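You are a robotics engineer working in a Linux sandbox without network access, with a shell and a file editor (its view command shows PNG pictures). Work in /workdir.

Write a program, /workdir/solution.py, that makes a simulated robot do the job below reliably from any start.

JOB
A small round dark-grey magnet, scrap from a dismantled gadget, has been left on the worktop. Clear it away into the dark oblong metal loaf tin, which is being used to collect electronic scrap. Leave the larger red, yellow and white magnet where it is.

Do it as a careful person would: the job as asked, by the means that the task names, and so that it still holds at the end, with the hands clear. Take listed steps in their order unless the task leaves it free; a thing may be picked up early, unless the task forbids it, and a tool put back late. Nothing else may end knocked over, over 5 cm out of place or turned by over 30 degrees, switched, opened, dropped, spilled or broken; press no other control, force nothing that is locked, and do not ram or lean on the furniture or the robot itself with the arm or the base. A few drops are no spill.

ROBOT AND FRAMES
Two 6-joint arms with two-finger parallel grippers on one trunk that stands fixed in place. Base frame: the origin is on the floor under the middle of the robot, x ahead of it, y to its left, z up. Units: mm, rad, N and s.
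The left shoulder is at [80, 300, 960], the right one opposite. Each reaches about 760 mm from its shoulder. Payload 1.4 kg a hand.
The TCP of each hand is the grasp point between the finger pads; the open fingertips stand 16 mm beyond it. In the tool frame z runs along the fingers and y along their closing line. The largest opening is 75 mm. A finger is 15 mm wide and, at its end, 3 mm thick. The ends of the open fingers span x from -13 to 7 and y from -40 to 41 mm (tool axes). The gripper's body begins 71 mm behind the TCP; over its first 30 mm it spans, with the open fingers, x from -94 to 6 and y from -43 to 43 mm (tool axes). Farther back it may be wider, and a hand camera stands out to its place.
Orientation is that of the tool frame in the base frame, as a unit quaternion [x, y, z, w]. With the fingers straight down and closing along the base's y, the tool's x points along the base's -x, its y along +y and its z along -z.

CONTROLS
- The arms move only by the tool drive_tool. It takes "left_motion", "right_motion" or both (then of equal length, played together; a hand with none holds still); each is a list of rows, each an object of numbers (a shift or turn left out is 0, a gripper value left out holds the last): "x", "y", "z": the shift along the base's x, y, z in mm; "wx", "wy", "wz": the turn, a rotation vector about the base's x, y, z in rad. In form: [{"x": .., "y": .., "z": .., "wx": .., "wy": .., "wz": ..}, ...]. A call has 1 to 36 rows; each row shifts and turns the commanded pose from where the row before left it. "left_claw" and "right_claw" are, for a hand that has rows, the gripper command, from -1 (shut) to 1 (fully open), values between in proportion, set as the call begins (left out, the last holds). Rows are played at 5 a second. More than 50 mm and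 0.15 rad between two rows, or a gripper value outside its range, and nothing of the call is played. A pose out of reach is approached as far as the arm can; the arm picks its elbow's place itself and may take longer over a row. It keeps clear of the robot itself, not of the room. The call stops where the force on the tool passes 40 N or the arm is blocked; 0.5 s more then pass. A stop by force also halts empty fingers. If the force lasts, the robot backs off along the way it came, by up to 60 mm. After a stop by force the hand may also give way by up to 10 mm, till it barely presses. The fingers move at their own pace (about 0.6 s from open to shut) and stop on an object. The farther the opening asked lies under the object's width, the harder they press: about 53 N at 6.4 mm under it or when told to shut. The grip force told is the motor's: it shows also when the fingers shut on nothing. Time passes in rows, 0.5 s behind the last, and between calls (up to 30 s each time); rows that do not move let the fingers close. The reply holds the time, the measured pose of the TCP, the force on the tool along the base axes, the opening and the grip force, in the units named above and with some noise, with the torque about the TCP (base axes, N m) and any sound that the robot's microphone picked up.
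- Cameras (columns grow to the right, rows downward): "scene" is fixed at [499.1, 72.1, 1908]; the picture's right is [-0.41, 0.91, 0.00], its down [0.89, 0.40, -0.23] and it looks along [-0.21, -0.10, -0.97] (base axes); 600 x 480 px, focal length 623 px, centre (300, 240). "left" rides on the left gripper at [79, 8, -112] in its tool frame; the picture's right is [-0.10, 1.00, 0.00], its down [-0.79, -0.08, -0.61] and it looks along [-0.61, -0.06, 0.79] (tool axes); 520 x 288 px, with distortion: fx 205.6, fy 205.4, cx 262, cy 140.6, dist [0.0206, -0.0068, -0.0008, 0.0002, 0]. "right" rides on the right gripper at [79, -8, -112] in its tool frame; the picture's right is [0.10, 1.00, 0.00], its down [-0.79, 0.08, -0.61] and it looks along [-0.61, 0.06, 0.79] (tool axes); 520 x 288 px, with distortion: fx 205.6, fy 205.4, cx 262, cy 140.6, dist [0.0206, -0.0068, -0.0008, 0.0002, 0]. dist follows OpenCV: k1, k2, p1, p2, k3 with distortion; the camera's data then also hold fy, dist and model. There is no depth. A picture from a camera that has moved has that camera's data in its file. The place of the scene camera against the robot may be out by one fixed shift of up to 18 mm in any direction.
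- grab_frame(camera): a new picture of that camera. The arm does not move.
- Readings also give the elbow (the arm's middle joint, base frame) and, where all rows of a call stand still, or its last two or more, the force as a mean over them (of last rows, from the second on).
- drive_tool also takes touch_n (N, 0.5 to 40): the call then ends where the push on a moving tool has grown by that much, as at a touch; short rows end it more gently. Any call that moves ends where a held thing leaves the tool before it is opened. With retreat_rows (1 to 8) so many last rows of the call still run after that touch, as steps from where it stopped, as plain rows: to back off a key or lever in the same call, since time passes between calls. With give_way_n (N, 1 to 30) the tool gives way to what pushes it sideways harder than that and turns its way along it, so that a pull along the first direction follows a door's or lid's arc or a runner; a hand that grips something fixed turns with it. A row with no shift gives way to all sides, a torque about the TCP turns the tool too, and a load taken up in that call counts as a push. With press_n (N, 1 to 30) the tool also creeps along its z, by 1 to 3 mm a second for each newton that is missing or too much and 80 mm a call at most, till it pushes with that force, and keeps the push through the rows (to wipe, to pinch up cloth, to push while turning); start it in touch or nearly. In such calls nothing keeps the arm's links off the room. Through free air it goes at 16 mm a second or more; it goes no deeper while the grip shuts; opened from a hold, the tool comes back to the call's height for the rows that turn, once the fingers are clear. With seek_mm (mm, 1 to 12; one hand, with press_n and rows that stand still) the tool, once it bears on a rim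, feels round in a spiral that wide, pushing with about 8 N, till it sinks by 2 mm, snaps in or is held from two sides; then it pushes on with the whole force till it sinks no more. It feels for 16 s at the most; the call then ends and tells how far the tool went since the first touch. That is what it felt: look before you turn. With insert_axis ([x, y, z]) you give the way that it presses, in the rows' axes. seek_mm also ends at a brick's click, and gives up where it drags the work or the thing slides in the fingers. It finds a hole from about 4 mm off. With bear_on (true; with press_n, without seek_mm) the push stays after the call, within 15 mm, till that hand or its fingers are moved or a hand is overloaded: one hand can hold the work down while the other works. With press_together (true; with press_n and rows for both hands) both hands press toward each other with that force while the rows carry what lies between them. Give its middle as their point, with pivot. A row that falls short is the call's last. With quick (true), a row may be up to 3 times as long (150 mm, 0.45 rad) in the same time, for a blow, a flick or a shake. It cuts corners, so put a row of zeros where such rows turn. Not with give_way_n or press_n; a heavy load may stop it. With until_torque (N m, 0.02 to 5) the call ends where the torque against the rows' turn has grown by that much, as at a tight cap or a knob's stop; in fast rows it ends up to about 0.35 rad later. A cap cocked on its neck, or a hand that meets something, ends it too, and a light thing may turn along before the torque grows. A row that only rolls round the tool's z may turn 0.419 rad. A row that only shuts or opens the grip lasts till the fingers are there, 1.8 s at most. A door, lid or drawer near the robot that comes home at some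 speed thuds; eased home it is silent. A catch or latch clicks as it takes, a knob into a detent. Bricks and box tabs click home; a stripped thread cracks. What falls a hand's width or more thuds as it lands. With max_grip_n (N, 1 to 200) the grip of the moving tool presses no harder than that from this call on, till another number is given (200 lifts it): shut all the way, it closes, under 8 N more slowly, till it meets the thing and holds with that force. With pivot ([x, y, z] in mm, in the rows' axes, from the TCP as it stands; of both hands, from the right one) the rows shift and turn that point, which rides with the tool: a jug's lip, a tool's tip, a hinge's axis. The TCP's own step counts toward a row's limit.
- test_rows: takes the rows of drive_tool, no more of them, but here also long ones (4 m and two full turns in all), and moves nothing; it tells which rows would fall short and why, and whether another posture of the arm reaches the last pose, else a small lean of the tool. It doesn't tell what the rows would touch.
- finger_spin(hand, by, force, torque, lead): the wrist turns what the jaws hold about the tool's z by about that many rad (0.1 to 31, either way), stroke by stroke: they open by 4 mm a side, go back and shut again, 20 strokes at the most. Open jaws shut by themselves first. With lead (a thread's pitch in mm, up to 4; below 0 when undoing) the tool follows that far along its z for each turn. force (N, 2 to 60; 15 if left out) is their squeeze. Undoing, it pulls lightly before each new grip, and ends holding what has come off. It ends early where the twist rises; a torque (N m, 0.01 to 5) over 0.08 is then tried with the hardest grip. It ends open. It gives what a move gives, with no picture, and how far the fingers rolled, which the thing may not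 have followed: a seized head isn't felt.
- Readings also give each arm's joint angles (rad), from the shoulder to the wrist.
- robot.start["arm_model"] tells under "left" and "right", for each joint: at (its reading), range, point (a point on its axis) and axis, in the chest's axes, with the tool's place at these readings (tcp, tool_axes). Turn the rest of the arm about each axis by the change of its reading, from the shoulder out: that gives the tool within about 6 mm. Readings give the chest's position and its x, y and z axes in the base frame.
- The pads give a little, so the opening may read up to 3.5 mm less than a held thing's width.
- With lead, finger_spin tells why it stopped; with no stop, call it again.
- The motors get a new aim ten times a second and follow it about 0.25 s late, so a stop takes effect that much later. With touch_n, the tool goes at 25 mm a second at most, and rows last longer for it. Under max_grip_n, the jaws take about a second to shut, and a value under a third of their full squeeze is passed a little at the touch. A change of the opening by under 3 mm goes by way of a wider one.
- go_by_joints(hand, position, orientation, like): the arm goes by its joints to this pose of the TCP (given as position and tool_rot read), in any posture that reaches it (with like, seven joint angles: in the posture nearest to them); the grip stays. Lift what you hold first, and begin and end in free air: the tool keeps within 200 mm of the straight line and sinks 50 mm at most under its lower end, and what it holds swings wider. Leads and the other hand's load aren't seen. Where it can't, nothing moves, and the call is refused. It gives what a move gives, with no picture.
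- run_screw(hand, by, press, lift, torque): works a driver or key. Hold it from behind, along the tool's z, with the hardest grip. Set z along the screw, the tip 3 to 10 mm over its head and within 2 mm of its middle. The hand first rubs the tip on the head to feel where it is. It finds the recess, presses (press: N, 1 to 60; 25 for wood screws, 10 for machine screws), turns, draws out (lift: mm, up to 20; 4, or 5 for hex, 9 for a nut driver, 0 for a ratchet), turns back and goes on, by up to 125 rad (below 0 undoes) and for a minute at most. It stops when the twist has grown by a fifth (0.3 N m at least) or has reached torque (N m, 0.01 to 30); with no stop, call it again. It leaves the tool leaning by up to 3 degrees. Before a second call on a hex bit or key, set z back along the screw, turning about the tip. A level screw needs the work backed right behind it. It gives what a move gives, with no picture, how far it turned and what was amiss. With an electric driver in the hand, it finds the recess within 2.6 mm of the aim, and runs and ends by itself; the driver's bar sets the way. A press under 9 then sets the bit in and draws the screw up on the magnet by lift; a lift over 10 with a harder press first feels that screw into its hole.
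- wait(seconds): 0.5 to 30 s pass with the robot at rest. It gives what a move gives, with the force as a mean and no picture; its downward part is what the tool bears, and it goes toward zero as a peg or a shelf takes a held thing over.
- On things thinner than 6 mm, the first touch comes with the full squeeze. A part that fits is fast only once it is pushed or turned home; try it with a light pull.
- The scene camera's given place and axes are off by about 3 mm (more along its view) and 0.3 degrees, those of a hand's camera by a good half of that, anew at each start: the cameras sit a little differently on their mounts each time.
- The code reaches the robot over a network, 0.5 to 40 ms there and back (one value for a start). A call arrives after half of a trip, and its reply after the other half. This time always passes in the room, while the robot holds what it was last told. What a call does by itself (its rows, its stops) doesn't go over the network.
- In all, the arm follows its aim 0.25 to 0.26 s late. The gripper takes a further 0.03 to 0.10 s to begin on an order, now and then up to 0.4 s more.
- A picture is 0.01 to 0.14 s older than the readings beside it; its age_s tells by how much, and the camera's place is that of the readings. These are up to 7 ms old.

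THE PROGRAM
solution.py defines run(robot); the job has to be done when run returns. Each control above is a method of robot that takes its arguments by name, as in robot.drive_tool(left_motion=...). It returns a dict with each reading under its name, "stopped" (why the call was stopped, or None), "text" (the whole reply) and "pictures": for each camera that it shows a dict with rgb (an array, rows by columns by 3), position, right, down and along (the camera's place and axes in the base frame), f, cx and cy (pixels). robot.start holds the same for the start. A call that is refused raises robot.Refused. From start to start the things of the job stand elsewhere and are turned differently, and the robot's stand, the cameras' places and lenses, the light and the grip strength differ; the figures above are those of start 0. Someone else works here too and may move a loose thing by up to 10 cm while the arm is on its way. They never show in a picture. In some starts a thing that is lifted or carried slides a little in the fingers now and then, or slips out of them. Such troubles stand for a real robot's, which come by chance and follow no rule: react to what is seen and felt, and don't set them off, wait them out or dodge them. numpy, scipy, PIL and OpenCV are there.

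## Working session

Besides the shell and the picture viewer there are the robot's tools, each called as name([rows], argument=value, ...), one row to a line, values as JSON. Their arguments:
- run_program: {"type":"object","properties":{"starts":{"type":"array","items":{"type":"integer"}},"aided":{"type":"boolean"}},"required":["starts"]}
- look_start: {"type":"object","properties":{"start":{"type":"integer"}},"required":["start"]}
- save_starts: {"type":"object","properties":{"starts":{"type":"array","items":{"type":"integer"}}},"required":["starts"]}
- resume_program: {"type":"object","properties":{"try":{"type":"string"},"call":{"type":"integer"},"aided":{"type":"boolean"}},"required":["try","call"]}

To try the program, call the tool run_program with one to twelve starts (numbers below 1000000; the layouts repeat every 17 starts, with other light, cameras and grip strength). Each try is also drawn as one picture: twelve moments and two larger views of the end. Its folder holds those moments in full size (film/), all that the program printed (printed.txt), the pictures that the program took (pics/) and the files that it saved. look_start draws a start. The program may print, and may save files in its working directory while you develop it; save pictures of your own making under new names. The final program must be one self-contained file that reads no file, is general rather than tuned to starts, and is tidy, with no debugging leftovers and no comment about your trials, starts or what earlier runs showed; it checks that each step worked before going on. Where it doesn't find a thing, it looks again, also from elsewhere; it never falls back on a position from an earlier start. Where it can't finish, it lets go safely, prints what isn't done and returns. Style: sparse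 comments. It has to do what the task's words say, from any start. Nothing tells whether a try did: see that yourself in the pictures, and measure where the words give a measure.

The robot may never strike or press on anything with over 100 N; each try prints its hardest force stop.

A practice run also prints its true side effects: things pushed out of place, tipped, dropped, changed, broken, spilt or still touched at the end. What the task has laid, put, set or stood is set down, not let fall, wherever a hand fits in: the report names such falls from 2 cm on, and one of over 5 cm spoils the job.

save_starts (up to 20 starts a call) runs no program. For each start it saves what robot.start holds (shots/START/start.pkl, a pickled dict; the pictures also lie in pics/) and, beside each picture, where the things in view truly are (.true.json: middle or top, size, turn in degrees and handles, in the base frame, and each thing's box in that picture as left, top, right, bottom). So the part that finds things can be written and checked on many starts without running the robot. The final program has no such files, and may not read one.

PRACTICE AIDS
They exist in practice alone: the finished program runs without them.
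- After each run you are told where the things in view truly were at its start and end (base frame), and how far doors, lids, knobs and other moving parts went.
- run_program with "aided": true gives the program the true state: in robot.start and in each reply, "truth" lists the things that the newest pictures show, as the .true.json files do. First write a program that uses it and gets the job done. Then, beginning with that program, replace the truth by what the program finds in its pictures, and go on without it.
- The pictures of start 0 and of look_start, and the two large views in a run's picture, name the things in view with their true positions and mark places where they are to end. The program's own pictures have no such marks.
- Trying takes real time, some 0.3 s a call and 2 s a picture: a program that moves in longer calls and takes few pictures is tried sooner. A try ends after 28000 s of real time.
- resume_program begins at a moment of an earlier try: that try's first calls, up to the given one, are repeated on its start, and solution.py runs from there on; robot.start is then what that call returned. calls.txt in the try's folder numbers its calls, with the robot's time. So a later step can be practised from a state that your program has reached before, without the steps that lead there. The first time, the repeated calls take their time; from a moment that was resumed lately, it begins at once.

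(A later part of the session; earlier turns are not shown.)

View /workdir/runs/012_start37/film.png

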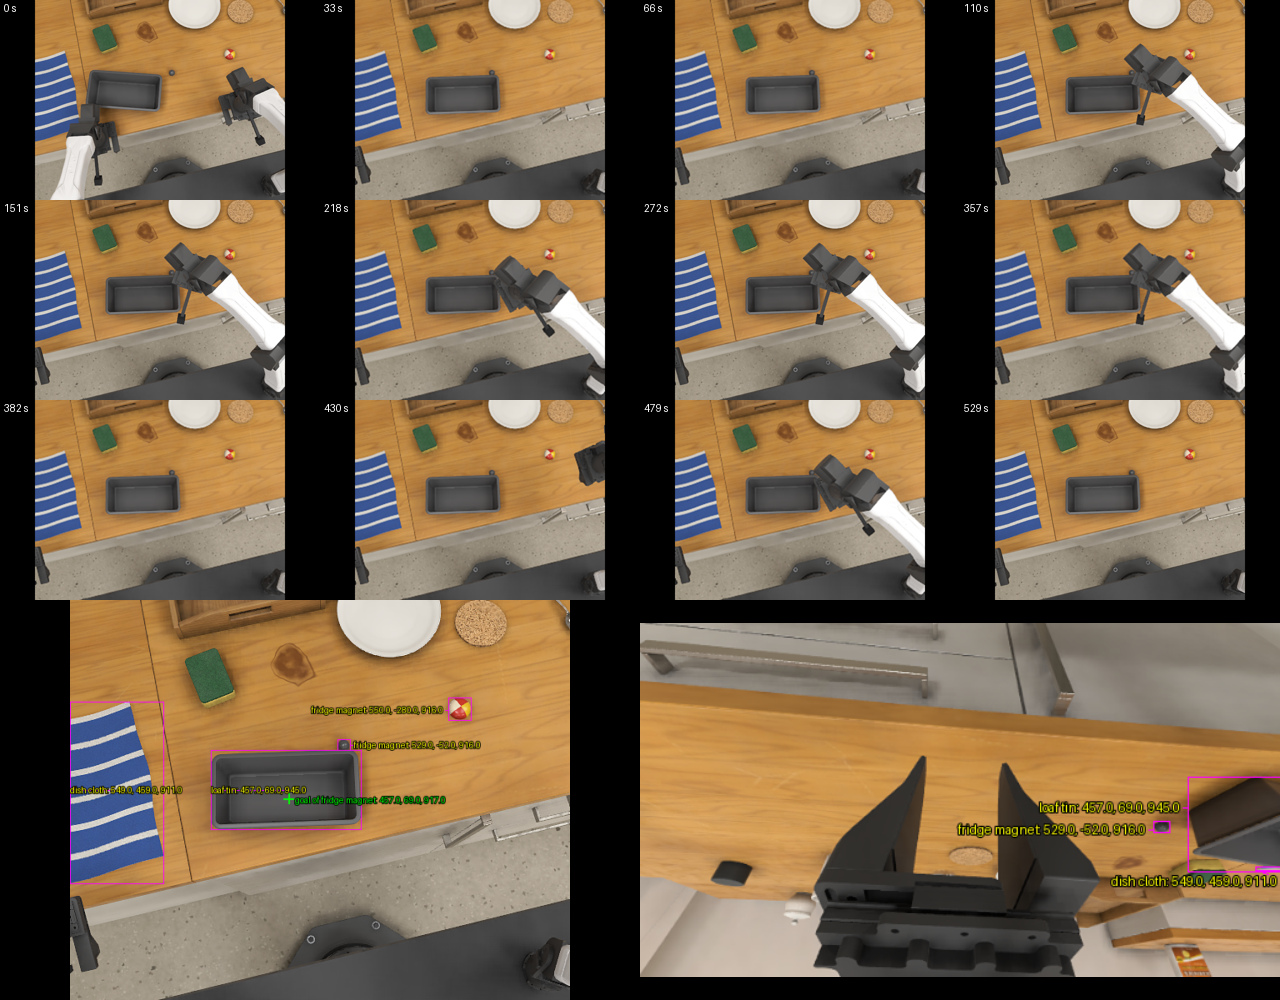

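```bash
cd /workdir && wc -l src/* && cat src/a_head.py src/e_plan.py
```

```text
   47 src/a_head.py
   46 src/b_shapes.py
  213 src/c_view.py
   98 src/d_find.py
  177 src/e_plan.py
  112 src/f_arm.py
  256 src/g_job.py
   19 src/t_blind.py
   13 src/t_drag.py
   14 src/t_look.py
   79 src/z_dev.py
 1074 total
"""Clears the small grey magnet from the worktop into the loaf tin.

The scene camera finds the things, a hand's camera guides the last stretch, and the
heights are settled by touch. Lengths are in mm, angles in rad.
"""
from copy import copy
from types import SimpleNamespace

import cv2
import numpy as np
from scipy.ndimage import distance_transform_edt, gaussian_filter1d, map_coordinates
from scipy.spatial.transform import Rotation as Rot

UP = np.array([0., 0., 1.])
SIGN = {'left': 1, 'right': -1}
WORKTOP = 910.
TIN_HEIGHT = 70.
TIN_FLOOR = 4.
CLUTTER_HEIGHT = 25.
LENS = np.array([79., 0., -112.])
CRUISE = 1030.
HOVER = 92.
PICK_OPENING = 44.
RELEASE_OPENING = 32.
MAGNET_WIDTH = (9., 25.)
RIM_WIDTH = (0.8, 16.)
TIN_TOLERANCE = 25.
DRAG_SLACK = 12.
GRIP_FORCE = 25.
LEAST_ROOM, FAIR_ROOM, AMPLE_ROOM = 2., 10., 22.
LEAST_REACH = 6.
ROUNDS = 12
POOR_FIT, FAIR_FIT, GOOD_FIT = 0.3, 0.55, 0.85
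ROUND_EDGE = 0.012
LOOKOUTS = ((400, 320, -0.2), (380, 80, -0.3), (540, 300, -1.1), (480, 60, 0.4))
STILL = {'z': 0.}
SCENE_SIGMA = (4, 4, 0, 0.05, 0, 0, 0)
LOOKOUT_SIGMA = (10, 10, 3, 0.1, 0.01, 0.01, 0)
HAND_SIGMA = (13, 13, 9, 0, 0.06, 0.06, 0.06)
CELL = 2.
GRID = np.stack(np.meshgrid(np.arange(150, 900, CELL), np.arange(-600, 600, CELL), indexing='ij'), -1)


class Setback(Exception):
    """A step did not work out."""


# Planning

def shoulder(side):
    return np.array([60., 300. * SIGN[side], 960.])


def level(v):
    v = v * [1, 1, 0]
    return v / np.linalg.norm(v, axis=-1, keepdims=True)


def tool_axes(yaw, pitch, roll=0.):
    """Fingers pointing down and leaning by pitch toward the heading yaw."""
    angles = np.stack(np.broadcast_arrays(yaw, roll, -np.asarray(pitch)), -1)
    return Rot.from_euler('ZXY', angles).as_matrix() * [-1, 1, -1]


def spare_reach(side, p, R):
    """About how far a pose lies within the arm's reach, from its link lengths and the ranges of its wrist."""
    w = p - 166.3 * R[..., 2] - 44 * R[..., 0] - shoulder(side)
    out = level(w)
    lean = np.arctan2((R[..., 2] * out).sum(-1), -R[..., 2, 2])
    r = np.hypot(w[..., 0], w[..., 1]) - 20 - 74 * np.sin(lean)
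    h = w[..., 2] + 74 * np.cos(lean)
    d = np.hypot(r, h)
    bend = np.arccos(((252.2 ** 2 + d * d - 264 ** 2) / (2 * 252.2 * d)).clip(-1, 1))
    wrist = np.pi / 2 + np.arctan2(h, r) - bend - 0.24 - lean
    unrolled = -out * np.cos(lean)[..., None] - UP * np.sin(lean)[..., None]
    roll = (unrolled * R[..., 0]).sum(-1)
    return np.minimum.reduce([514 - d, d - 194, 86 * (1.55 - np.abs(wrist)), 86 * (roll + 0.37)])


def hand_points(side, opening):
    """Points on the hand in its tool frame and their radii; the last is the camera."""
    finger = np.vstack([np.linspace(a, b, n) for a, b, n in (
        ((6, 3, 16), (12, 28, -50), 8), ((-8, 3, 16), (-45, 28, -35), 7),
        ((-45, 28, -35), (-90, 28, -45), 5), ((12, 28, -62), (-45, 28, -45), 4))]) + [0, opening / 2, 0]
    half = np.vstack([finger, np.linspace((10, 46, -62), (-94, 46, -62), 7)])
    body = np.vstack([half, half * [1, -1, 1]] + [np.linspace((10, -46, z), (10, 46, z), 6) for z in (-62, -90)])
    stick = np.linspace((-10, 0, -120), (86, 8 * SIGN[side], -121), 8)
    return np.vstack([body, stick]), np.r_[np.zeros(len(body)), np.full(7, 8.), 18.]


def over_foot(R, opening):
    """From the magnet's foot to the TCP, with a fingertip on the surface and the pads across its middle."""
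    pitch = np.arcsin(-R[..., 2:, 0])
    return -R @ [6., 0, 16] + level(R[..., 0]) * (10.3 - 13 * pitch) + UP * np.abs(R[..., 2:, 1]) * opening / 2


def plan(arm, survey, spots, opening, near, rolls=(0,), roll_cost=0, headings=None, watch=False, shifts=(0,)):
    """The roomiest way for the fingertips down to one of the spots, or None.

    An orientation like near is preferred. With watch, the hand's camera should see the spot.
    The way must lie within reach at each of the shifts.
    """
    ahead = spots.mean(0) - shoulder(arm.side)
    ahead = np.arctan2(ahead[1], ahead[0])
    yaws = np.radians(np.arange(-90, 91, 10)) if headings is None else (headings - ahead + np.pi) % (2 * np.pi) - np.pi
    yaw, pitch, roll = (g.ravel() for g in np.meshgrid(yaws, np.radians(np.arange(21, 49, 3)), np.radians(rolls)))
    axes = tool_axes(ahead + yaw, pitch, roll)
    cost = 2 * np.abs(yaw) + roll_cost * np.abs(roll) + 8 * np.abs(pitch - 0.45)
    if near is not None:
        cost += 10 * Rot.from_matrix(axes @ near.T).magnitude()
    places = spots[:, None] + over_foot(axes, opening)
    i, j = np.nonzero(arm.spare_reach(places, axes) > LEAST_REACH)
    spots, places, axes, cost = spots[i], places[i, j], axes[j], cost[j]
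    ways = UP + np.array([0.3, 0.45, 0.6, 0.15, 0])[:, None, None] * level(shoulder(arm.side) - places)
    rises = (CRUISE + 5 - places[:, 2:]) * ways
    spare = np.min([arm.spare_reach(places + t * rises + s, axes) for t in (0, 0.5, 1) for s in shifts], axis=0)
    cost = np.where(spare > LEAST_REACH, cost + 0.25 * (16 - spare).clip(0), np.inf)
    usable = np.flatnonzero(np.isfinite(cost).any(0))
    if not len(usable):
        return None
    points, radii = hand_points(arm.side, opening)

    def room(p, R):
        at = p[..., None, :] + points @ np.swapaxes(R, -1, -2)
        return np.minimum((survey.gap(at) - radii).min(-1), at[..., -1, 2] - radii[-1] - WORKTOP)

    promise = np.concatenate([room(places[k], axes[k]) for k in np.array_split(usable, len(usable) // 2000 + 1)])
    promise = promise.clip(None, AMPLE_ROOM) - cost.min(0)[usable]
    best = None
    for n in np.argsort(-promise)[:300]:
        if best and promise[n] <= best.score:
            break
        k = usable[n]
        for m in np.flatnonzero(np.isfinite(cost[:, k])):
            line = places[k] + np.linspace(0, 1, 12)[:, None] * rises[m, k]
            clear = room(line, axes[k]).min()
            sights = np.linspace(line[[0, 3, 6]] + axes[k] @ LENS, spots[k], 20)
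            blind = (tin_gap(sights, survey.tin).min(0) < 6).sum() if watch else 0
            score = min(clear, AMPLE_ROOM) - cost[m, k] - 5 * blind
            if clear >= LEAST_ROOM and (best is None or score > best.score + 0.01):
                best = SimpleNamespace(arm=arm, score=score, clear=clear, blind=blind,
                                       spot=spots[k], p=places[k], R=axes[k], up=ways[m, k])
    return best


def best_of(ways):
    return max(filter(None, ways), key=lambda way: way.score, default=None)


def plan_pick(arm, survey, foot, near=None):
    return plan(arm, survey, foot[None, :3], PICK_OPENING, near, (-10, 0, 10), 45, watch=True)


def plan_place(arm, survey, near=None):
    floor = np.mgrid[-70:71:10, -18:19:6, :1].reshape(3, -1).T + UP * TIN_FLOOR
    return plan(arm, survey, placed(floor, survey.tin), RELEASE_OPENING, near, (-8, 0, 8), 12)


def overdrawn(shift):
    """The hand's travel that moves the tin by shift, given the play in the joints."""
    return shift + DRAG_SLACK * level(shift)


def plan_drag(arm, survey, shift, near=None):
    """A way astride the tin's rim, at a place from where the hand can pull it by shift."""
    z = TIN_HEIGHT - 22
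    walls = ([(x, y, z) for x in range(-80, 81, 20) for y in (-58, 58)],
             [(x, y, z) for x in (-118, 118) for y in (-20, 0, 20)])
    return best_of(plan(arm, survey, placed(np.array(wall), survey.tin), PICK_OPENING, near, shifts=(0, overdrawn(shift)),
                        headings=survey.tin[3] + np.pi * np.array([k / 2, k / 2 + 1])) for k, wall in enumerate(walls))


def plan_job(arms, survey, room=LEAST_ROOM):
    """The ways to pick the magnet (None if it is held) and to place it, perhaps by different hands; or None."""
    def roomy(ways):
        return [way for way in ways if way and way.clear >= room]

    holder = next((arm for arm in arms if arm.holding), None)
    picks = [None] if holder else roomy(plan_pick(arm, survey, survey.magnet) for arm in arms)
    places = roomy(plan_place(arm, survey) for arm in arms) if picks else []

    def worth(ways):
        pick, place = ways
        relay = place.arm is not (holder or pick.arm)
        return 1.5 * min(place.clear, FAIR_ROOM) + 0.1 * place.score - 4 * relay + (0.4 * pick.score if pick else 0)

    return max(((pick, place) for pick in picks for place in places), key=worth, default=None)


def plan_room(arms, survey):
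    """A short shift of the tin after which the job has a way, or None."""
    def gaps(tin):
        rim, base = placed(TIN[0], tin), placed(ring(106, 46, 8, 0), tin)
        to_magnet = np.inf if survey.magnet is None else beyond_rim(survey.magnet[:2], tin)
        return np.array([to_magnet, survey.at(survey.bare, rim).min(), base[:, 0].min() - survey.front])

    least = np.minimum(gaps(survey.tin) - 2, 15)
    for distance in (30, 60, 95):
        for angle in np.radians([90, 270, 180, 135, 225, 45, 315, 0]):
            step = distance * pose_at((np.cos(angle), np.sin(angle)), z=0)
            if all((gaps(survey.tin + t * step) >= least).all() for t in (0.3, 0.65, 1)):
                after = copy(survey)
                after.tin = survey.tin + step
                if (plan_job(arms, after, FAIR_ROOM)
                        and any(plan_drag(arm, survey, step[:3]) for arm in arms if not arm.holding)):
                    return step[:3]
    return None


def plan_set_down(giver, taker, survey):
    """A way to a bare spot on the worktop from which the taker can pick the magnet up."""
    far = np.max([np.linalg.norm(GRID - shoulder(arm.side)[:2], axis=-1) for arm in (giver, taker)], axis=0)
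    room = np.minimum.reduce([survey.bare + 40, beyond_rim(GRID, survey.tin), 2 * survey.inset - 40])
    score = room.clip(None, 110) - 0.6 * (far - 500).clip(0) - 0.02 * far
    options = []
    for _ in range(5):
        xy = GRID[peak(score)]
        score[np.linalg.norm(GRID - xy, axis=-1) < 35] = -np.inf
        give, take = (plan_pick(arm, survey, pose_at(xy)) for arm in (giver, taker))
        if give and take and min(give.clear, take.clear) > FAIR_ROOM:
            options.append((give.score + take.score - len(options), give))
    return max(options, key=lambda option: option[0])[1] if options else None
```

```bash
cd /workdir && cat src/g_job.py src/f_arm.py
```

```text
# The job

class Job:
    def __init__(self, robot):
        self.robot = robot
        self.arms = [Arm(robot, side) for side in SIGN]
        self.survey = None
        self.lifted = self.in_tin = False
        self.home = None
        self.alarms = 0

    def holder(self):
        return next((arm for arm in self.arms if arm.holding), None)

    def look(self, arm=None):
        camera = arm.side if arm else 'scene'
        return View(self.robot.grab_frame(camera=camera)['pictures'][camera], self.arms, arm)

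    def stand_back(self):
        """Parks both hands; one that holds the magnet stays over the worktop."""
        for arm in self.arms:
            if not arm.holding and arm.width < RELEASE_OPENING - 5:
                arm.grip(RELEASE_OPENING)
            arm.park(self.survey.front + 90 if arm.holding else 270.)

    def views(self, scene):
        """The scene camera's picture, then pictures of the worktop from the free hands."""
        yield scene
        for arm in self.arms:
            if not arm.holding:
                side = SIGN[arm.side]
                for x, y, yaw in LOOKOUTS:
                    arm.move(np.array([x, side * y, 1070.]), R=tool_axes(side * yaw, 0.4))
                    yield self.look(arm)
                arm.park()

    def locate_tin(self, scene):
        for view in self.views(scene):
            tin = find_tin(view)
            if tin is not None:
                return pose_at(tin, tin[3])
        raise Setback('the tin is not to be seen')

    def locate_magnet(self, scene, tin):
        """Its pose on the worktop, or None if it lies in the tin."""
        in_tin = False
        for view in self.views(scene):
            aligned = view is scene
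            if not aligned:
                track = Track(TIN, tin, HAND_SIGMA)
                aligned = track.update(view)
                view.align(track.pose, tin)
            magnet = find_magnet(view, tin)
            if magnet is not None:
                return pose_at(magnet)
            in_tin |= aligned and round_thing_in(view, tin) > ROUND_EDGE * (1 if view is scene else 1.5)
            if in_tin and view is scene and self.lifted:
                break
        if not in_tin:
            raise Setback('the magnet is not to be seen')
        return None

    def take_survey(self):
        self.stand_back()
        scene = self.look()
        tin = self.locate_tin(scene)
        self.stand_back()
        magnet = None if self.holder() else self.locate_magnet(scene, tin)
        self.stand_back()
        self.survey = Survey(scene, tin, magnet)
        self.in_tin = magnet is None and not self.holder()

    def left_to_do(self):
        left = [] if self.in_tin else ['the small magnet has not been seen in the tin']
        if self.home is not None and np.linalg.norm(self.home - self.survey.tin[:3]) > TIN_TOLERANCE:
            left.append('the tin is not back in its place')
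        return left

    def check_scene(self):
        """Watches for things being moved; if it keeps raising the alarm, the hand's camera is relied on instead."""
        if self.alarms < 4 and self.survey.changed(self.look(), self.holder()) > 150:
            self.alarms += 1
            raise Setback('something on the worktop has been moved')

    def viewpoint(self, way):
        """A place high above the way from which the hand's camera has its end well in view."""
        arm = way.arm
        p = way.p + (CRUISE + 5 - way.p[2]) * way.up
        back = level(way.R[:, 0])
        lens = p + way.R @ LENS - way.spot
        steepest = np.arcsin(-way.R[2, 0]) + 0.3
        p = p + back * (30 if arm.holding else max(30, lens[2] * np.tan(steepest) - lens @ back))
        for _ in range(12):
            if arm.spare_reach(p, way.R) < LEAST_REACH:
                p = p + 8 * level(shoulder(arm.side) - p)
        if arm.holding:
            p[0] = max(p[0], min(self.survey.front + 70, way.p[0]))
        return p

    def sight(self, arm, track, thing, needed, may_be_hidden):
        """Corrects the arm's idea of where it is by a picture of the thing."""
        if track.follow(self.look(arm), needed):
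            arm.shift, arm.tilt = track.pose[:3] - thing[:3], Rot.from_rotvec(track.pose[4:]).as_matrix()
        elif not may_be_hidden:
            arm.shift, arm.tilt = np.zeros(3), np.eye(3)
            raise Setback(f'the {"tin" if track.shape is TIN else "magnet"} is not where it was')

    def approach(self, way, shape, thing, heights, replan):
        """Comes down the way in stages, guided by the hand's camera."""
        arm = way.arm
        p, R = arm.as_read(self.viewpoint(way), way.R)
        arm.move(p, R=R)
        track = Track(shape, np.r_[thing[:3] + arm.shift, thing[3], Rot.from_matrix(arm.tilt).as_rotvec()], HAND_SIGMA)
        for stage, height in enumerate(heights):
            high = stage < 2
            self.check_scene()
            needed = FAIR_FIT if high or shape is TIN else POOR_FIT
            self.sight(arm, track, thing, needed, not high and (way.blind or shape is TIN))
            detour = []
            line = way.p + np.linspace(0, heights[0], 3)[:, None] * way.up
            if high and arm.spare_reach(line, way.R).min() < LEAST_REACH - 2:
                way = replan(way.R)
                if way is None:
                    raise Setback(f'the {arm.side} hand has no room')
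                detour = [way.p + heights[0] * way.up + arm.shift]
            R = arm.as_read(way.p, way.R)[1]
            if not high and (height < 25 or arm.spare_reach(way.p, way.R) < 0):
                R = arm.R
            turn = Rot.from_matrix(R @ arm.R.T).magnitude()
            track.loosen(0.8 + 15 * turn, 0.004 + 0.15 * turn)
            target = arm.aim(way.spot, R) + height * way.up
            arm.way_out = way.up
            arm.move(*detour, target, R=R, step=15 if height > 25 else 6)
            if stage and arm.meets_surface(target[2] + 14):
                raise Setback('something is in the way of the hand')
        return way, track

    def pick(self, way):
        arm, survey = way.arm, self.survey
        arm.grip(PICK_OPENING)
        way, track = self.approach(way, MAGNET, survey.magnet, (HOVER, 55, 30, 15),
                                   lambda near: plan_pick(arm, survey, survey.magnet, near))
        self.sight(arm, track, survey.magnet, POOR_FIT, way.blind)
        lead = np.zeros(3)
        for _ in range(3):
            target = arm.aim(way.spot, arm.R)
            arm.move(target + lead + 5 * way.up, step=4)
            if not arm.meets_surface(target[2] - 18):
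                raise Setback('the hand met no surface')
            track.loosen(2, 0.01)
            self.sight(arm, track, survey.magnet, POOR_FIT, way.blind)
            miss = arm.aim(way.spot, arm.R) - arm.p
            if abs(miss @ level(arm.R[:, 0])) < 5 and abs(miss @ level(arm.R[:, 1])) < 8 and miss[2] > -9:
                break
            lead += 0.7 * miss * [1, 1, 0]
            arm.lift(38)
        else:
            raise Setback('the fingers do not get round the magnet')
        arm.shut_on('magnet', MAGNET_WIDTH)
        arm.holding = self.lifted = True
        arm.rise()

    def release(self, way):
        """Lowers the magnet until it rests on the way's spot, and lets go."""
        arm = way.arm
        target = arm.aim(way.spot, arm.R)
        arm.move(target + 8 * way.up, step=5)
        if not arm.meets_surface(target[2] - 30):
            raise Setback('the hand met no surface')
        if arm.p[2] - target[2] > 18:
            raise Setback('something holds the hand up')
        arm.let_go(RELEASE_OPENING)

    def place(self, way):
        arm, survey = way.arm, self.survey
        way, _ = self.approach(way, TIN, survey.tin, (HOVER, 62, 40, 22), lambda near: plan_place(arm, survey, near))
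        self.release(way)

    def set_down(self, giver, taker, checked=True):
        way = plan_set_down(giver, taker, self.survey)
        if way is None:
            raise Setback('there is no free spot on the worktop')
        p, R = giver.as_read(way.p, way.R)
        giver.move(p + (CRUISE - p[2]) * way.up, R=R)
        if checked:
            self.check_scene()
        giver.way_out = way.up
        giver.move(p + 60 * way.up, R=R, step=15)
        giver.move(p + 28 * way.up, step=10)
        self.release(way)

    def drag_tin(self, shift):
        """Slides the tin by its rim."""
        survey = self.survey
        way = best_of(plan_drag(arm, survey, shift) for arm in self.arms if not arm.holding)
        if way is None:
            raise Setback('no hand can take hold of the tin')
        arm = way.arm
        arm.grip(PICK_OPENING)
        self.approach(way, TIN, survey.tin, (55, 35, 12, 0), lambda near: plan_drag(arm, survey, shift, near))
        arm.shut_on('rim', RIM_WIDTH)
        if self.home is None:
            self.home = survey.tin[:3]
        try:
            arm.move(arm.p + overdrawn(shift), step=4)
        finally:
            arm.let_go(PICK_OPENING)

    def advance(self):
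        """Takes the magnet to the tin or to where the other hand can take it over, making room first if need be."""
        if self.in_tin:
            self.drag_tin(self.home - self.survey.tin[:3])
            return
        ways = plan_job(self.arms, self.survey)
        if ways is None:
            shift = plan_room(self.arms, self.survey)
            if shift is None:
                raise Setback('no hand has the room and the reach for it')
            self.drag_tin(shift)
            return
        pick, place = ways
        if pick:
            self.pick(pick)
        if place.arm.holding:
            self.place(place)
        else:
            self.set_down(self.holder(), place.arm)

    def withdraw(self):
        """Leaves the hands clear, and a magnet that is still held on the worktop."""
        for attempt in range(4):
            try:
                if self.holder() and attempt == 1:
                    self.take_survey()
                if self.holder():
                    self.holder().rise()
                    self.set_down(self.holder(), self.holder(), checked=attempt < 2)
                self.stand_back()
                return
            except (Setback, self.robot.Refused) as trouble:
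                print(f'Setback: {trouble}.')


def run(robot):
    job = Job(robot)
    for rounds_left in range(ROUNDS, -1, -1):
        try:
            job.take_survey()
            if not rounds_left or not job.left_to_do():
                break
            job.advance()
        except (Setback, robot.Refused) as trouble:
            print(f'Setback: {trouble}.')
    job.withdraw()
    left = job.left_to_do()
    print(f'Not done: {"; ".join(left)}.' if left else 'Done: the small magnet lies in the tin.')
# Moving

class Arm:
    def __init__(self, robot, side):
        self.robot, self.side = robot, side
        self.holding = False
        self.way_out = UP
        self.shift, self.tilt = np.zeros(3), np.eye(3)
        self.read(robot.start)

    def read(self, reply):
        self.p = np.array(reply[self.side + '_position'], float)
        self.R = Rot.from_quat(reply[self.side + '_tool_rot']).as_matrix()
        self.elbow = np.array(reply[self.side + '_elbow'], float)
        self.width = reply[self.side + '_gripper_width']

    def as_read(self, p, R):
        """The readings at which the hand has this pose in the scene camera's frame."""
        return p + self.shift, self.tilt.T @ R

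    def spare_reach(self, p, R):
        return spare_reach(self.side, *self.as_read(p, R))

    def aim(self, foot, R):
        """The position to be read with the fingers round a magnet at this foot."""
        return foot + self.shift + over_foot(self.tilt @ R, self.width)

    def fingers(self):
        """Convex parts of the gripper, as its own camera sees them."""
        finger = np.array([(7, -2, 18), (7, 5, 18), (-13, -2, 18), (14, 30, -48), (14, -1, -48),
                           (-90, -1, -40), (-90, 30, -40), (14, 30, -62)]) + [0, self.width / 2, 0]
        parts = [finger, finger * [1, -1, 1], np.array([(x, y, z) for x in (14, -90) for y in (-50, 50) for z in (-50, -95)])]
        if self.holding:
            parts.append(16 * BALL + [0, 0, 14])
        return [part @ self.R.T + self.p for part in parts]

    def links(self):
        """Convex parts that amply enclose the whole arm."""
        tip, palm, wrist, camera = self.p + np.array([(0, 0, 0), (-40, 0, -70), (-60, 0, -180), LENS]) @ self.R.T
        pairs = [(tip, 30 + self.width / 2, palm, 90), (palm, 90, wrist, 105), (wrist, 40, camera, 45),
                 (wrist, 90, self.elbow, 80), (self.elbow, 80, shoulder(self.side), 80)]
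        return [np.vstack([a + ra * BALL, b + rb * BALL]) for a, ra, b, rb in pairs]

    def drive(self, rows, **options):
        reply = self.robot.drive_tool(**{self.side + '_motion': rows}, **options)
        self.read(reply)
        if reply['stopped']:
            self.read(self.robot.wait(seconds=1))
        if self.holding and self.width < MAGNET_WIDTH[0]:
            self.holding = False
            raise Setback('the magnet slipped out of the fingers')
        if reply['stopped']:
            raise Setback(f'the {self.side} arm stopped: {reply["stopped"]}')

    def move(self, *points, R=None, step=30.):
        """Goes through the points, turning to R on the way to the first."""
        turn = np.zeros(3) if R is None else Rot.from_matrix(R @ self.R.T).as_rotvec()
        rows, at = [], self.p
        for point in points:
            n = int(np.ceil(max(1, np.linalg.norm(point - at) / step, np.linalg.norm(turn) / 0.1)))
            rows += [dict(zip(('x', 'y', 'z', 'wx', 'wy', 'wz'), (np.r_[point - at, turn] / n).tolist()))] * n
            at, turn = point, np.zeros(3)
        for k in range(0, len(rows), 35):
            self.drive(rows[k:k + 35] + [STILL])

    def grip(self, opening):
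        self.holding = False
        self.drive([STILL] * 2, max_grip_n=GRIP_FORCE, **{self.side + '_claw': opening / 37.5 - 1})

    def shut_on(self, thing, widths):
        self.grip(0)
        self.drive([STILL] * 2)
        if not widths[0] < self.width < widths[1]:
            self.grip(PICK_OPENING)
            raise Setback(f'the fingers did not get the {thing}')

    def let_go(self, opening):
        self.grip(opening)
        if self.width < opening - 5:
            raise Setback('the fingers did not open')
        self.rise()

    def meets_surface(self, lowest):
        """Goes down in short steps, to this height or until the hand lags behind them."""
        aim = self.p[2]
        while self.p[2] > lowest:
            aim -= 4
            self.drive([{'z': -2.}] * 2 + [STILL])
            if self.p[2] - aim > 7:
                return True
        return False

    def lift(self, by):
        straight = spare_reach(self.side, self.p + by * UP, self.R) > 12
        self.move(self.p + by * (UP if straight else self.way_out), step=7)

    def rise(self):
        """Leaves by the way it came, after a lift that takes up the joints' friction."""
        if self.p[2] < WORKTOP + 50:
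            self.lift(28)
        for _ in range(2):
            if self.p[2] < CRUISE - 12:
                self.move(self.p + (CRUISE - self.p[2]) * self.way_out, step=15)
        self.way_out = UP

    def park(self, x=270.):
        target = np.array([x, 430 * SIGN[self.side], 1060])
        if np.linalg.norm(target - self.p) > 30:
            self.rise()
            self.move(target, R=tool_axes(0, 0.35))
```

```bash
cd /workdir && cat src/c_view.py src/d_find.py src/b_shapes.py
```

```text
# Pictures

def sample(image, uv, outside=np.nan):
    """The image at these pixels."""
    rows = uv.reshape(-1, uv.shape[-2], 2).astype(np.float32)
    return cv2.remap(image, rows, None, cv2.INTER_LINEAR, borderValue=[outside] * 4).reshape(uv.shape[:-1] + image.shape[2:])


def ramp(value, low, high):
    return ((value - low) / (high - low)).clip(0, 1)


class View:
    """A picture with maps of its wood, its dark grey and what the robot leaves free."""

    def __init__(self, picture, arms, carrier=None):
        self.rgb = picture['rgb'].astype(np.float32)
        self.eye = np.array(picture['position'], float)
        self.axes = np.array([picture[k] for k in ('right', 'down', 'along')], float)
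        self.focal = np.array([picture['f'], picture.get('fy', picture['f'])])
        self.centre = np.array([picture['cx'], picture['cy']])
        self.k1, self.k2 = picture.get('dist', (0, 0))[:2]
        self.pivot, self.sigma, self.range = (carrier.p, LOOKOUT_SIGMA, 430) if carrier else (self.eye, SCENE_SIGMA, np.inf)

        r, g, b = np.moveaxis(cv2.GaussianBlur(self.rgb, (0, 0), 0.7) + 1, -1, 0)
        woody = (b < 0.58 * r) & (g > 0.55 * r) & (g < 0.85 * r) & (r > 40)
        level = np.percentile(r[woody], 65) if woody.sum() > 200 else 170.
        top = np.maximum(np.maximum(r, g), b)
        chroma = (top - np.minimum(np.minimum(r, g), b)) / (0.6 * top + 0.2 * level)
        self.grey = (ramp(chroma, 0.52, 0.3) * ramp(top / level, 0.85, 0.65)).astype(np.float32)
        self.wood = ramp(b / r, 0.68, 0.52) * ramp(g / r, 0.4, 0.5) * ramp(g / r, 0.92, 0.84) * ramp(r / level, 0.15, 0.3)

        self.free = np.zeros_like(self.grey)
        self.free[4:-4, 4:-4] = 1
        for arm in arms:
            for part in arm.fingers() if arm is carrier else arm.links():
                self.free[self.covered(part, 2)] = 0

    def align(self, seen, known):
        """Moves the camera so that a thing seen at one pose comes to lie at its known one."""
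        tilt = Rot.from_rotvec(seen[4:]).as_matrix()
        self.eye = self.pivot + tilt @ (self.eye - self.pivot) - (seen - known)[:3]
        self.axes = self.axes @ tilt.T

    def local(self, points, tilt=(0, 0, 0)):
        points = self.pivot + (points - self.pivot) @ Rot.from_rotvec(tilt).as_matrix()
        return (points - self.eye) @ self.axes.T

    def project(self, points, tilt=(0, 0, 0)):
        q = self.local(points, tilt)
        xy = q[..., :2] / np.maximum(q[..., 2:], 1.)
        r2 = np.minimum((xy * xy).sum(-1, keepdims=True), 2.5)
        return xy * (1 + self.k1 * r2 + self.k2 * r2 * r2) * self.focal + self.centre

    def pixels(self, points, pose):
        return self.project(placed(points, pose), pose[4:])

    def covered(self, points, margin):
        """Mask of the points' convex hull."""
        mask = np.zeros(self.grey.shape, np.uint8)
        points = points[self.local(points)[:, 2] > 15]
        if len(points) > 2:
            hull = cv2.convexHull(self.project(points).round().astype(np.int32))
            cv2.fillConvexPoly(mask, hull, 1)
            cv2.polylines(mask, [hull], True, 1, 2 * margin)
        return mask > 0

    def from_above(self, image, z):
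        """The image laid on GRID at this height."""
        points = np.dstack([GRID, np.full(GRID.shape[:2], z)])
        return sample(image.astype(np.float32), self.project(points), 0) * (self.local(points)[..., 2] > 30)


def silhouette(view, part, pose, spacing):
    """A convex part's outline in the undistorted picture: its corners, and evenly spaced points with their normals."""
    part = np.vstack([part + t * (np.roll(part, 1, 0) - part) for t in (0, 0.25, 0.5, 0.75)])
    q = view.local(placed(part, pose), pose[4:])
    part, q = part[q[:, 2] > 15], q[q[:, 2] > 15]
    if len(q) < 10:
        return None
    flat = (q[:, :2] / q[:, 2:] * view.focal).astype(np.float32)
    i = cv2.convexHull(flat, returnPoints=False)[:, 0]
    j = np.roll(i, -1)
    edge = flat[j] - flat[i]
    length = np.linalg.norm(edge, axis=1) + 1e-6
    ends = np.cumsum(length)
    s = np.arange(0, ends[-1], spacing)
    k = np.searchsorted(ends, s, side='right').clip(0, len(i) - 1)
    t = (1 - (ends[k] - s) / length[k])[:, None]
    w = t * q[i[k], 2:] / (t * q[i[k], 2:] + (1 - t) * q[j[k], 2:])
    points = part[i[k]] * (1 - w) + part[j[k]] * w
    return SimpleNamespace(hull=flat[i], flat=flat[i[k]] + t * edge[k], points=points,
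                           normals=edge[k, ::-1] * [1, -1] / length[k, None], sense=np.zeros(len(k)),
                           keep=sample(view.free, view.pixels(points, pose), 0) > 0.5)


def outline(view, shape, pose, spacing):
    """Visible edge points, their outward normals, and whether it gets lighter (1) or darker (-1) that way.

    A sense of 0 marks the outer outline, where anything may lie behind.
    """
    parts = [silhouette(view, part, pose, spacing) for part in shape]
    if None in parts:
        return np.zeros((0, 3)), np.zeros((0, 2)), np.zeros(0)
    if shape is TIN:
        def depth(part, within):
            return np.array([cv2.pointPolygonTest(within.hull, uv, True) for uv in part.flat.tolist()])

        rim, body, mouth = parts
        rim.sense[depth(rim, body) > 3] = -1
        body.keep &= depth(body, rim) < 0
        mouth.keep &= depth(mouth, rim) > 6
        mouth.sense[:] = 1
    return (np.concatenate([getattr(part, name)[part.keep] for part in parts]) for name in ('points', 'normals', 'sense'))


def edges(view, uv, normals, sense, span):
    """Offset along each normal to the best edge, and its strength."""
    s = np.arange(-span - 4, span + 4.01, 0.5)
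    line = uv[:, None] + s[:, None] * normals[:, None]
    grey = sample(view.grey, line)
    inner, outer = (grey[:, :-16] + grey[:, 4:-12]) / 2, (grey[:, 12:-4] + grey[:, 16:]) / 2
    colour = sample(view.rgb, line, 0)
    red, green, blue = np.moveaxis(gaussian_filter1d(colour, 1.6, axis=1, order=1)[:, 8:-8], -1, 0)
    sense = sense[:, None]
    slope = np.where(sense, 1.4 * (sense * blue).clip(0), np.hypot(red, green))
    contrast = ramp(slope / (gaussian_filter1d(colour[..., 1], 3, axis=1)[:, 8:-8] + 10), 0.01, 0.05)
    strength = np.nan_to_num(np.where(sense, 0.7 * contrast, np.maximum(inner - outer, contrast * (0.3 + 0.2 * inner))))
    s, rows = s[8:-8], np.arange(len(uv))
    k = np.argmax(strength * np.sqrt(slope) * np.exp(-0.5 * (s / span) ** 2), axis=1).clip(1, len(s) - 2)
    for _ in range(3):
        k = (k - 1 + np.argmax([slope[rows, k + d] for d in (-1, 0, 1)], axis=0)).clip(1, len(s) - 2)
    a, b, c = (slope[rows, k + d] for d in (-1, 0, 1))
    return s[k] + 0.25 * ((a - c) / np.minimum(a - 2 * b + c, -1e-6)).clip(-1, 1), strength[rows, k]


class Track:
    """A thing's pose and its covariance, refined by fitting its edges to pictures."""

    def __init__(self, shape, pose, sigma):
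        self.shape, self.pose, self.cov = shape, pose.copy(), np.diag(np.square(sigma) + 1e-10)
        self.spacing, self.gap, self.spans = (4, 6, (8, 5, 4, 3)) if shape is TIN else (1.5, 3, (5, 3, 2, 2))

    def loosen(self, shift, turn):
        self.cov = self.cov + np.diag(np.square([shift] * 3 + [0] + [turn] * 3))

    def linearised(self, view, root, x):
        """The edges at x, a step from the pose in units of its uncertainty, and how they move with x."""
        pose = self.pose + root @ x
        points, normals, sense = outline(view, self.shape, pose, self.spacing)
        uv = view.pixels(points, pose)
        return uv, normals, sense, np.stack([(view.pixels(points, pose + 0.01 * d) - uv) * 100 for d in root.T], -1)

    def search(self, view, root):
        """A coarse match by sampling."""
        soft = cv2.GaussianBlur(view.grey, (0, 0), 0.6 * self.gap)
        down, across = np.gradient(cv2.GaussianBlur(np.log(view.rgb[..., 2] + 10), (0, 0), 0.35 * self.gap))
        rng = np.random.default_rng(0)
        x = np.zeros(7)
        for spread, count in ((1.2, 4000), (0.7, 1500), (0.4, 1500), (0.2, 800), (0.1, 500), (0.05, 500)):
            uv, normals, sense, slopes = self.linearised(view, root, x)
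            if len(uv) < 12:
                break
            steps = spread * np.vstack([np.zeros(7), rng.normal(size=(count, 7))])
            at = uv + (steps @ slopes.reshape(-1, 7).T).reshape(len(steps), -1, 2)
            darker = sample(soft, at - self.gap * normals) - sample(soft, at + self.gap * normals)
            rise = (sample(across, at) * normals[:, 0] + sample(down, at) * normals[:, 1]) / 0.06
            match = np.where(sense, 0.7 * (sense * rise).clip(-0.5, 1), darker + 0.4 * np.abs(rise).clip(0, 1))
            x = x + steps[np.argmax(np.nan_to_num(match).mean(1) - 0.003 * ((x + steps) ** 2).sum(1))]
        return x

    def fit(self, view, root):
        """The best step from the pose, its information matrix, and the share of the sharp edges that it explains."""
        x = self.search(view, root)
        for span in self.spans:
            uv, normals, sense, slopes = self.linearised(view, root, x)
            sharp = sense >= 0
            if sharp.sum() < 12:
                return x, None, 0.
            slopes = np.einsum('ni,nij->nj', normals, slopes)
            offset, strength = edges(view, uv, normals, sense, span)
            strength[~sharp] *= 0.15
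            dx = np.zeros(7)
            for scale in (span, span / 2, span / 4, span / 4):
                weight = strength / (1 + ((offset - slopes @ dx) / scale) ** 2) ** 2 / (span / 2) ** 2
                information = slopes.T @ (slopes * weight[:, None]) + np.eye(7)
                dx = np.linalg.solve(information, slopes.T @ (weight * offset) - x)
            x = x + dx
        return x, information, np.mean((np.abs(offset - slopes @ dx) < span / 2) & (strength > 0.2), where=sharp)

    def update(self, view, needed=FAIR_FIT):
        """Takes the picture in if that share of the edges is found in it, near enough to where they should be."""
        root = np.linalg.cholesky(self.cov)
        x, information, share = self.fit(view, root)
        if share < needed or np.linalg.norm(x) > 5:
            return False
        self.pose = self.pose + root @ x
        self.cov = root @ np.linalg.inv(information) @ root.T
        return True

    def follow(self, view, needed):
        """Updates; before it settles for less than a good fit, it tries a magnet upturned and looks farther afield."""
        before = self.shape, self.cov
        for _ in range(2):
            for shape in [TIN] if self.shape is TIN else [MAGNET, UPTURNED_MAGNET]:
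                self.shape = shape
                if self.update(view, GOOD_FIT):
                    return True
            self.loosen(4, 0.02)
        self.shape, self.cov = before
        return self.update(view, needed)


# Finding things

def mean_over(image, mask):
    return cv2.filter2D(image, -1, (mask / mask.sum()).astype(np.float32), borderType=cv2.BORDER_CONSTANT)


def patch(half, step):
    s = np.arange(-half, half + 1, step)
    return np.stack(np.meshgrid(s, s, indexing='ij'), -1)


def peak(score):
    return np.unravel_index(np.argmax(score), score.shape)


def opened(mask, size):
    return cv2.morphologyEx(mask.astype(np.uint8), cv2.MORPH_OPEN, np.ones((size, size), np.uint8)) > 0


def find_tin(view):
    """The pose of a grey oblong of the tin's size with wood round it, or None."""
    grey, wood = (view.from_above(m * view.free, WORKTOP + TIN_HEIGHT)[::2, ::2] for m in (view.grey, view.wood))
    guesses = []
    for yaw in np.radians(np.arange(0, 180, 5)):
        d = beyond_rim(patch(160, 2 * CELL), pose_at((0, 0), yaw))
        score = mean_over(grey - 2 * wood, d < -4) + mean_over(wood - grey, (d > 4) & (d < 24))
        guesses.append((score.max(), pose_at(GRID[::2, ::2][peak(score)], yaw)))
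    score, pose = max(guesses, key=lambda guess: guess[0])
    track = Track(TIN, pose, view.sigma)
    return track.pose if score > 0.8 and track.update(view) else None


def find_magnet(view, tin):
    """The pose of a small grey disc on the wood, or None."""
    free = view.free * ~view.covered(placed(np.vstack(TIN), tin), 1)
    grey, wood = (view.from_above(m * free, WORKTOP + 7) for m in (view.grey, view.wood))
    r = np.linalg.norm(patch(26, CELL), axis=-1)
    score = mean_over(grey - wood, r < 9) + mean_over(wood - 2 * grey, (r > 16) & (r < 26))
    distance = np.hypot(np.linalg.norm(GRID - view.eye[:2], axis=-1), view.eye[2] - WORKTOP)
    score[(mean_over(grey, r < 9) < 0.4) | (distance > view.range)] = 0
    for _ in range(4):
        if score.max() < 0.9:
            break
        xy = GRID[peak(score)]
        track = Track(MAGNET, pose_at(xy), view.sigma)
        if track.update(view, GOOD_FIT):
            return track.pose
        score[np.linalg.norm(GRID - xy, axis=-1) < 30] = 0
    return None


def round_thing_in(view, tin):
    """How strongly a round edge of the magnet's size shows on the tin's floor."""
    light = view.from_above(np.log(view.rgb.mean(-1) + 10), WORKTOP + TIN_FLOOR + 6)
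    slope = np.gradient(cv2.GaussianBlur(light, (0, 0), 0.6))
    xy = patch(16, CELL)
    r = np.linalg.norm(xy, axis=-1)
    sectors = []
    for a in np.arange(8) * np.pi / 4:
        sector = (r > 7) & (r < 14) & (xy @ [np.cos(a), np.sin(a)] > 0.9 * r)
        radial, across = slope[0] * np.cos(a) + slope[1] * np.sin(a), slope[1] * np.cos(a) - slope[0] * np.sin(a)
        sectors.append(mean_over((np.abs(radial) - np.abs(across)).astype(np.float32), sector))
    seen = view.from_above(view.free * view.covered(placed(ring(113, 53, 8, TIN_HEIGHT), tin), 1), WORKTOP + 10) > 0.9
    return np.sort(sectors, axis=0)[1][seen & (beyond_rim(GRID, tin) < -26)].max(initial=0)


class Survey:
    """Where the tin, the magnet, the worktop's edge and other things are."""

    def __init__(self, view, tin, magnet):
        self.tin, self.magnet = tin, magnet
        known = view.free * ~view.covered(placed(np.vstack(TIN), tin), 4)
        wood, known = view.from_above(view.wood, WORKTOP) > 0.5, view.from_above(known, WORKTOP) > 0.9
        top = opened(wood, 9).astype(np.uint8)
        if not top.any():
            raise Setback('the worktop is not to be seen')
        cv2.fillConvexPoly(top, cv2.convexHull(cv2.findNonZero(top)), 1)
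        self.inset = CELL * distance_transform_edt(top)
        self.front = GRID[top > 0][:, 0].min()
        inner = self.inset > 10
        self.elsewhere = True if magnet is None else np.linalg.norm(GRID - magnet[:2], axis=-1) > 22
        self.bare = CELL * distance_transform_edt(~opened(inner & self.elsewhere & known & ~wood, 4))
        self.taken = inner & (view.from_above(view.free * (view.wood < 0.1), WORKTOP) > 0.9)

    @staticmethod
    def at(field, points):
        return map_coordinates(field, np.moveaxis((points[..., :2] - GRID[0, 0]) / CELL, -1, 0), order=1, mode='nearest')

    def gap(self, points):
        above = (points[..., 2] - WORKTOP - CLUTTER_HEIGHT).clip(0)
        return np.minimum(tin_gap(points, self.tin), np.hypot(self.at(self.bare, points), above) + 6)

    def changed(self, view, lifted):
        """The area in which wood shows where a thing stood, not counting a lifted magnet."""
        taken = self.taken & self.elsewhere if lifted else self.taken
        return opened(taken & (view.from_above(view.wood, WORKTOP) > 0.8), 2).sum() * CELL ** 2


# Shapes. A pose is x, y, z of a thing's foot, its yaw, and the error of the hand's read orientation.

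def ring(half_length, half_width, corner, z, n=6):
    a = (np.arange(4)[:, None] + np.linspace(0, 1, n)).ravel() * np.pi / 2
    sx, sy = np.repeat([1, -1, -1, 1], n), np.repeat([1, 1, -1, -1], n)
    return np.stack([sx * (half_length - corner) + corner * np.cos(a),
                     sy * (half_width - corner) + corner * np.sin(a), np.full_like(a, z)], -1)


def disc(radius, z):
    return ring(radius, radius, radius, z, 9)


BALL = np.vstack([disc(np.cos(a), np.sin(a)) for a in np.linspace(-1.3, 1.3, 5)])
MAGNET = [np.vstack([disc(10.5, 0), disc(10.5, 6)]
                    + [disc(10.3 * np.cos(a), 6 + 8 * np.sin(a)) for a in np.linspace(0.25, 1.5, 6)])]
UPTURNED_MAGNET = [[0, 0, 12] - MAGNET[0]]
TIN = [np.vstack([ring(121 + out, 61 + out, 12 + out, z) for out, z in ((0, 62), (3, 63), (4, 66), (3, 69), (0, 70))]),
       np.vstack([ring(106, 46, 8, 0), ring(118, 58, 10, 64)]),
       ring(116, 56.5, 7, 69.5)]


def pose_at(xy, yaw=0., z=WORKTOP):
    return np.array([xy[0], xy[1], z, yaw, 0, 0, 0], float)


def placed(points, pose):
    return points @ Rot.from_rotvec(UP * pose[3]).as_matrix().T + pose[:3]


def beyond_rim(xy, tin):
    """Level distance from the tin's outer edge, below zero inside."""
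    d, c, s = xy - tin[:2], np.cos(tin[3]), np.sin(tin[3])
    a = np.abs(d[..., 0] * c + d[..., 1] * s) - 110
    b = np.abs(d[..., 1] * c - d[..., 0] * s) - 50
    return np.hypot(a.clip(0), b.clip(0)) + np.minimum(np.maximum(a, b), 0) - 15


def tin_gap(points, tin):
    """Distance from the tin's walls."""
    r, z = beyond_rim(points[..., :2], tin), points[..., 2] - tin[2]
    side = np.maximum(-21 + 13 * (z / TIN_HEIGHT).clip(0, 1) - r, r)
    above = z - TIN_HEIGHT
    return np.hypot(side.clip(0), above.clip(0)) + np.minimum(np.maximum(side, above), 0)
```

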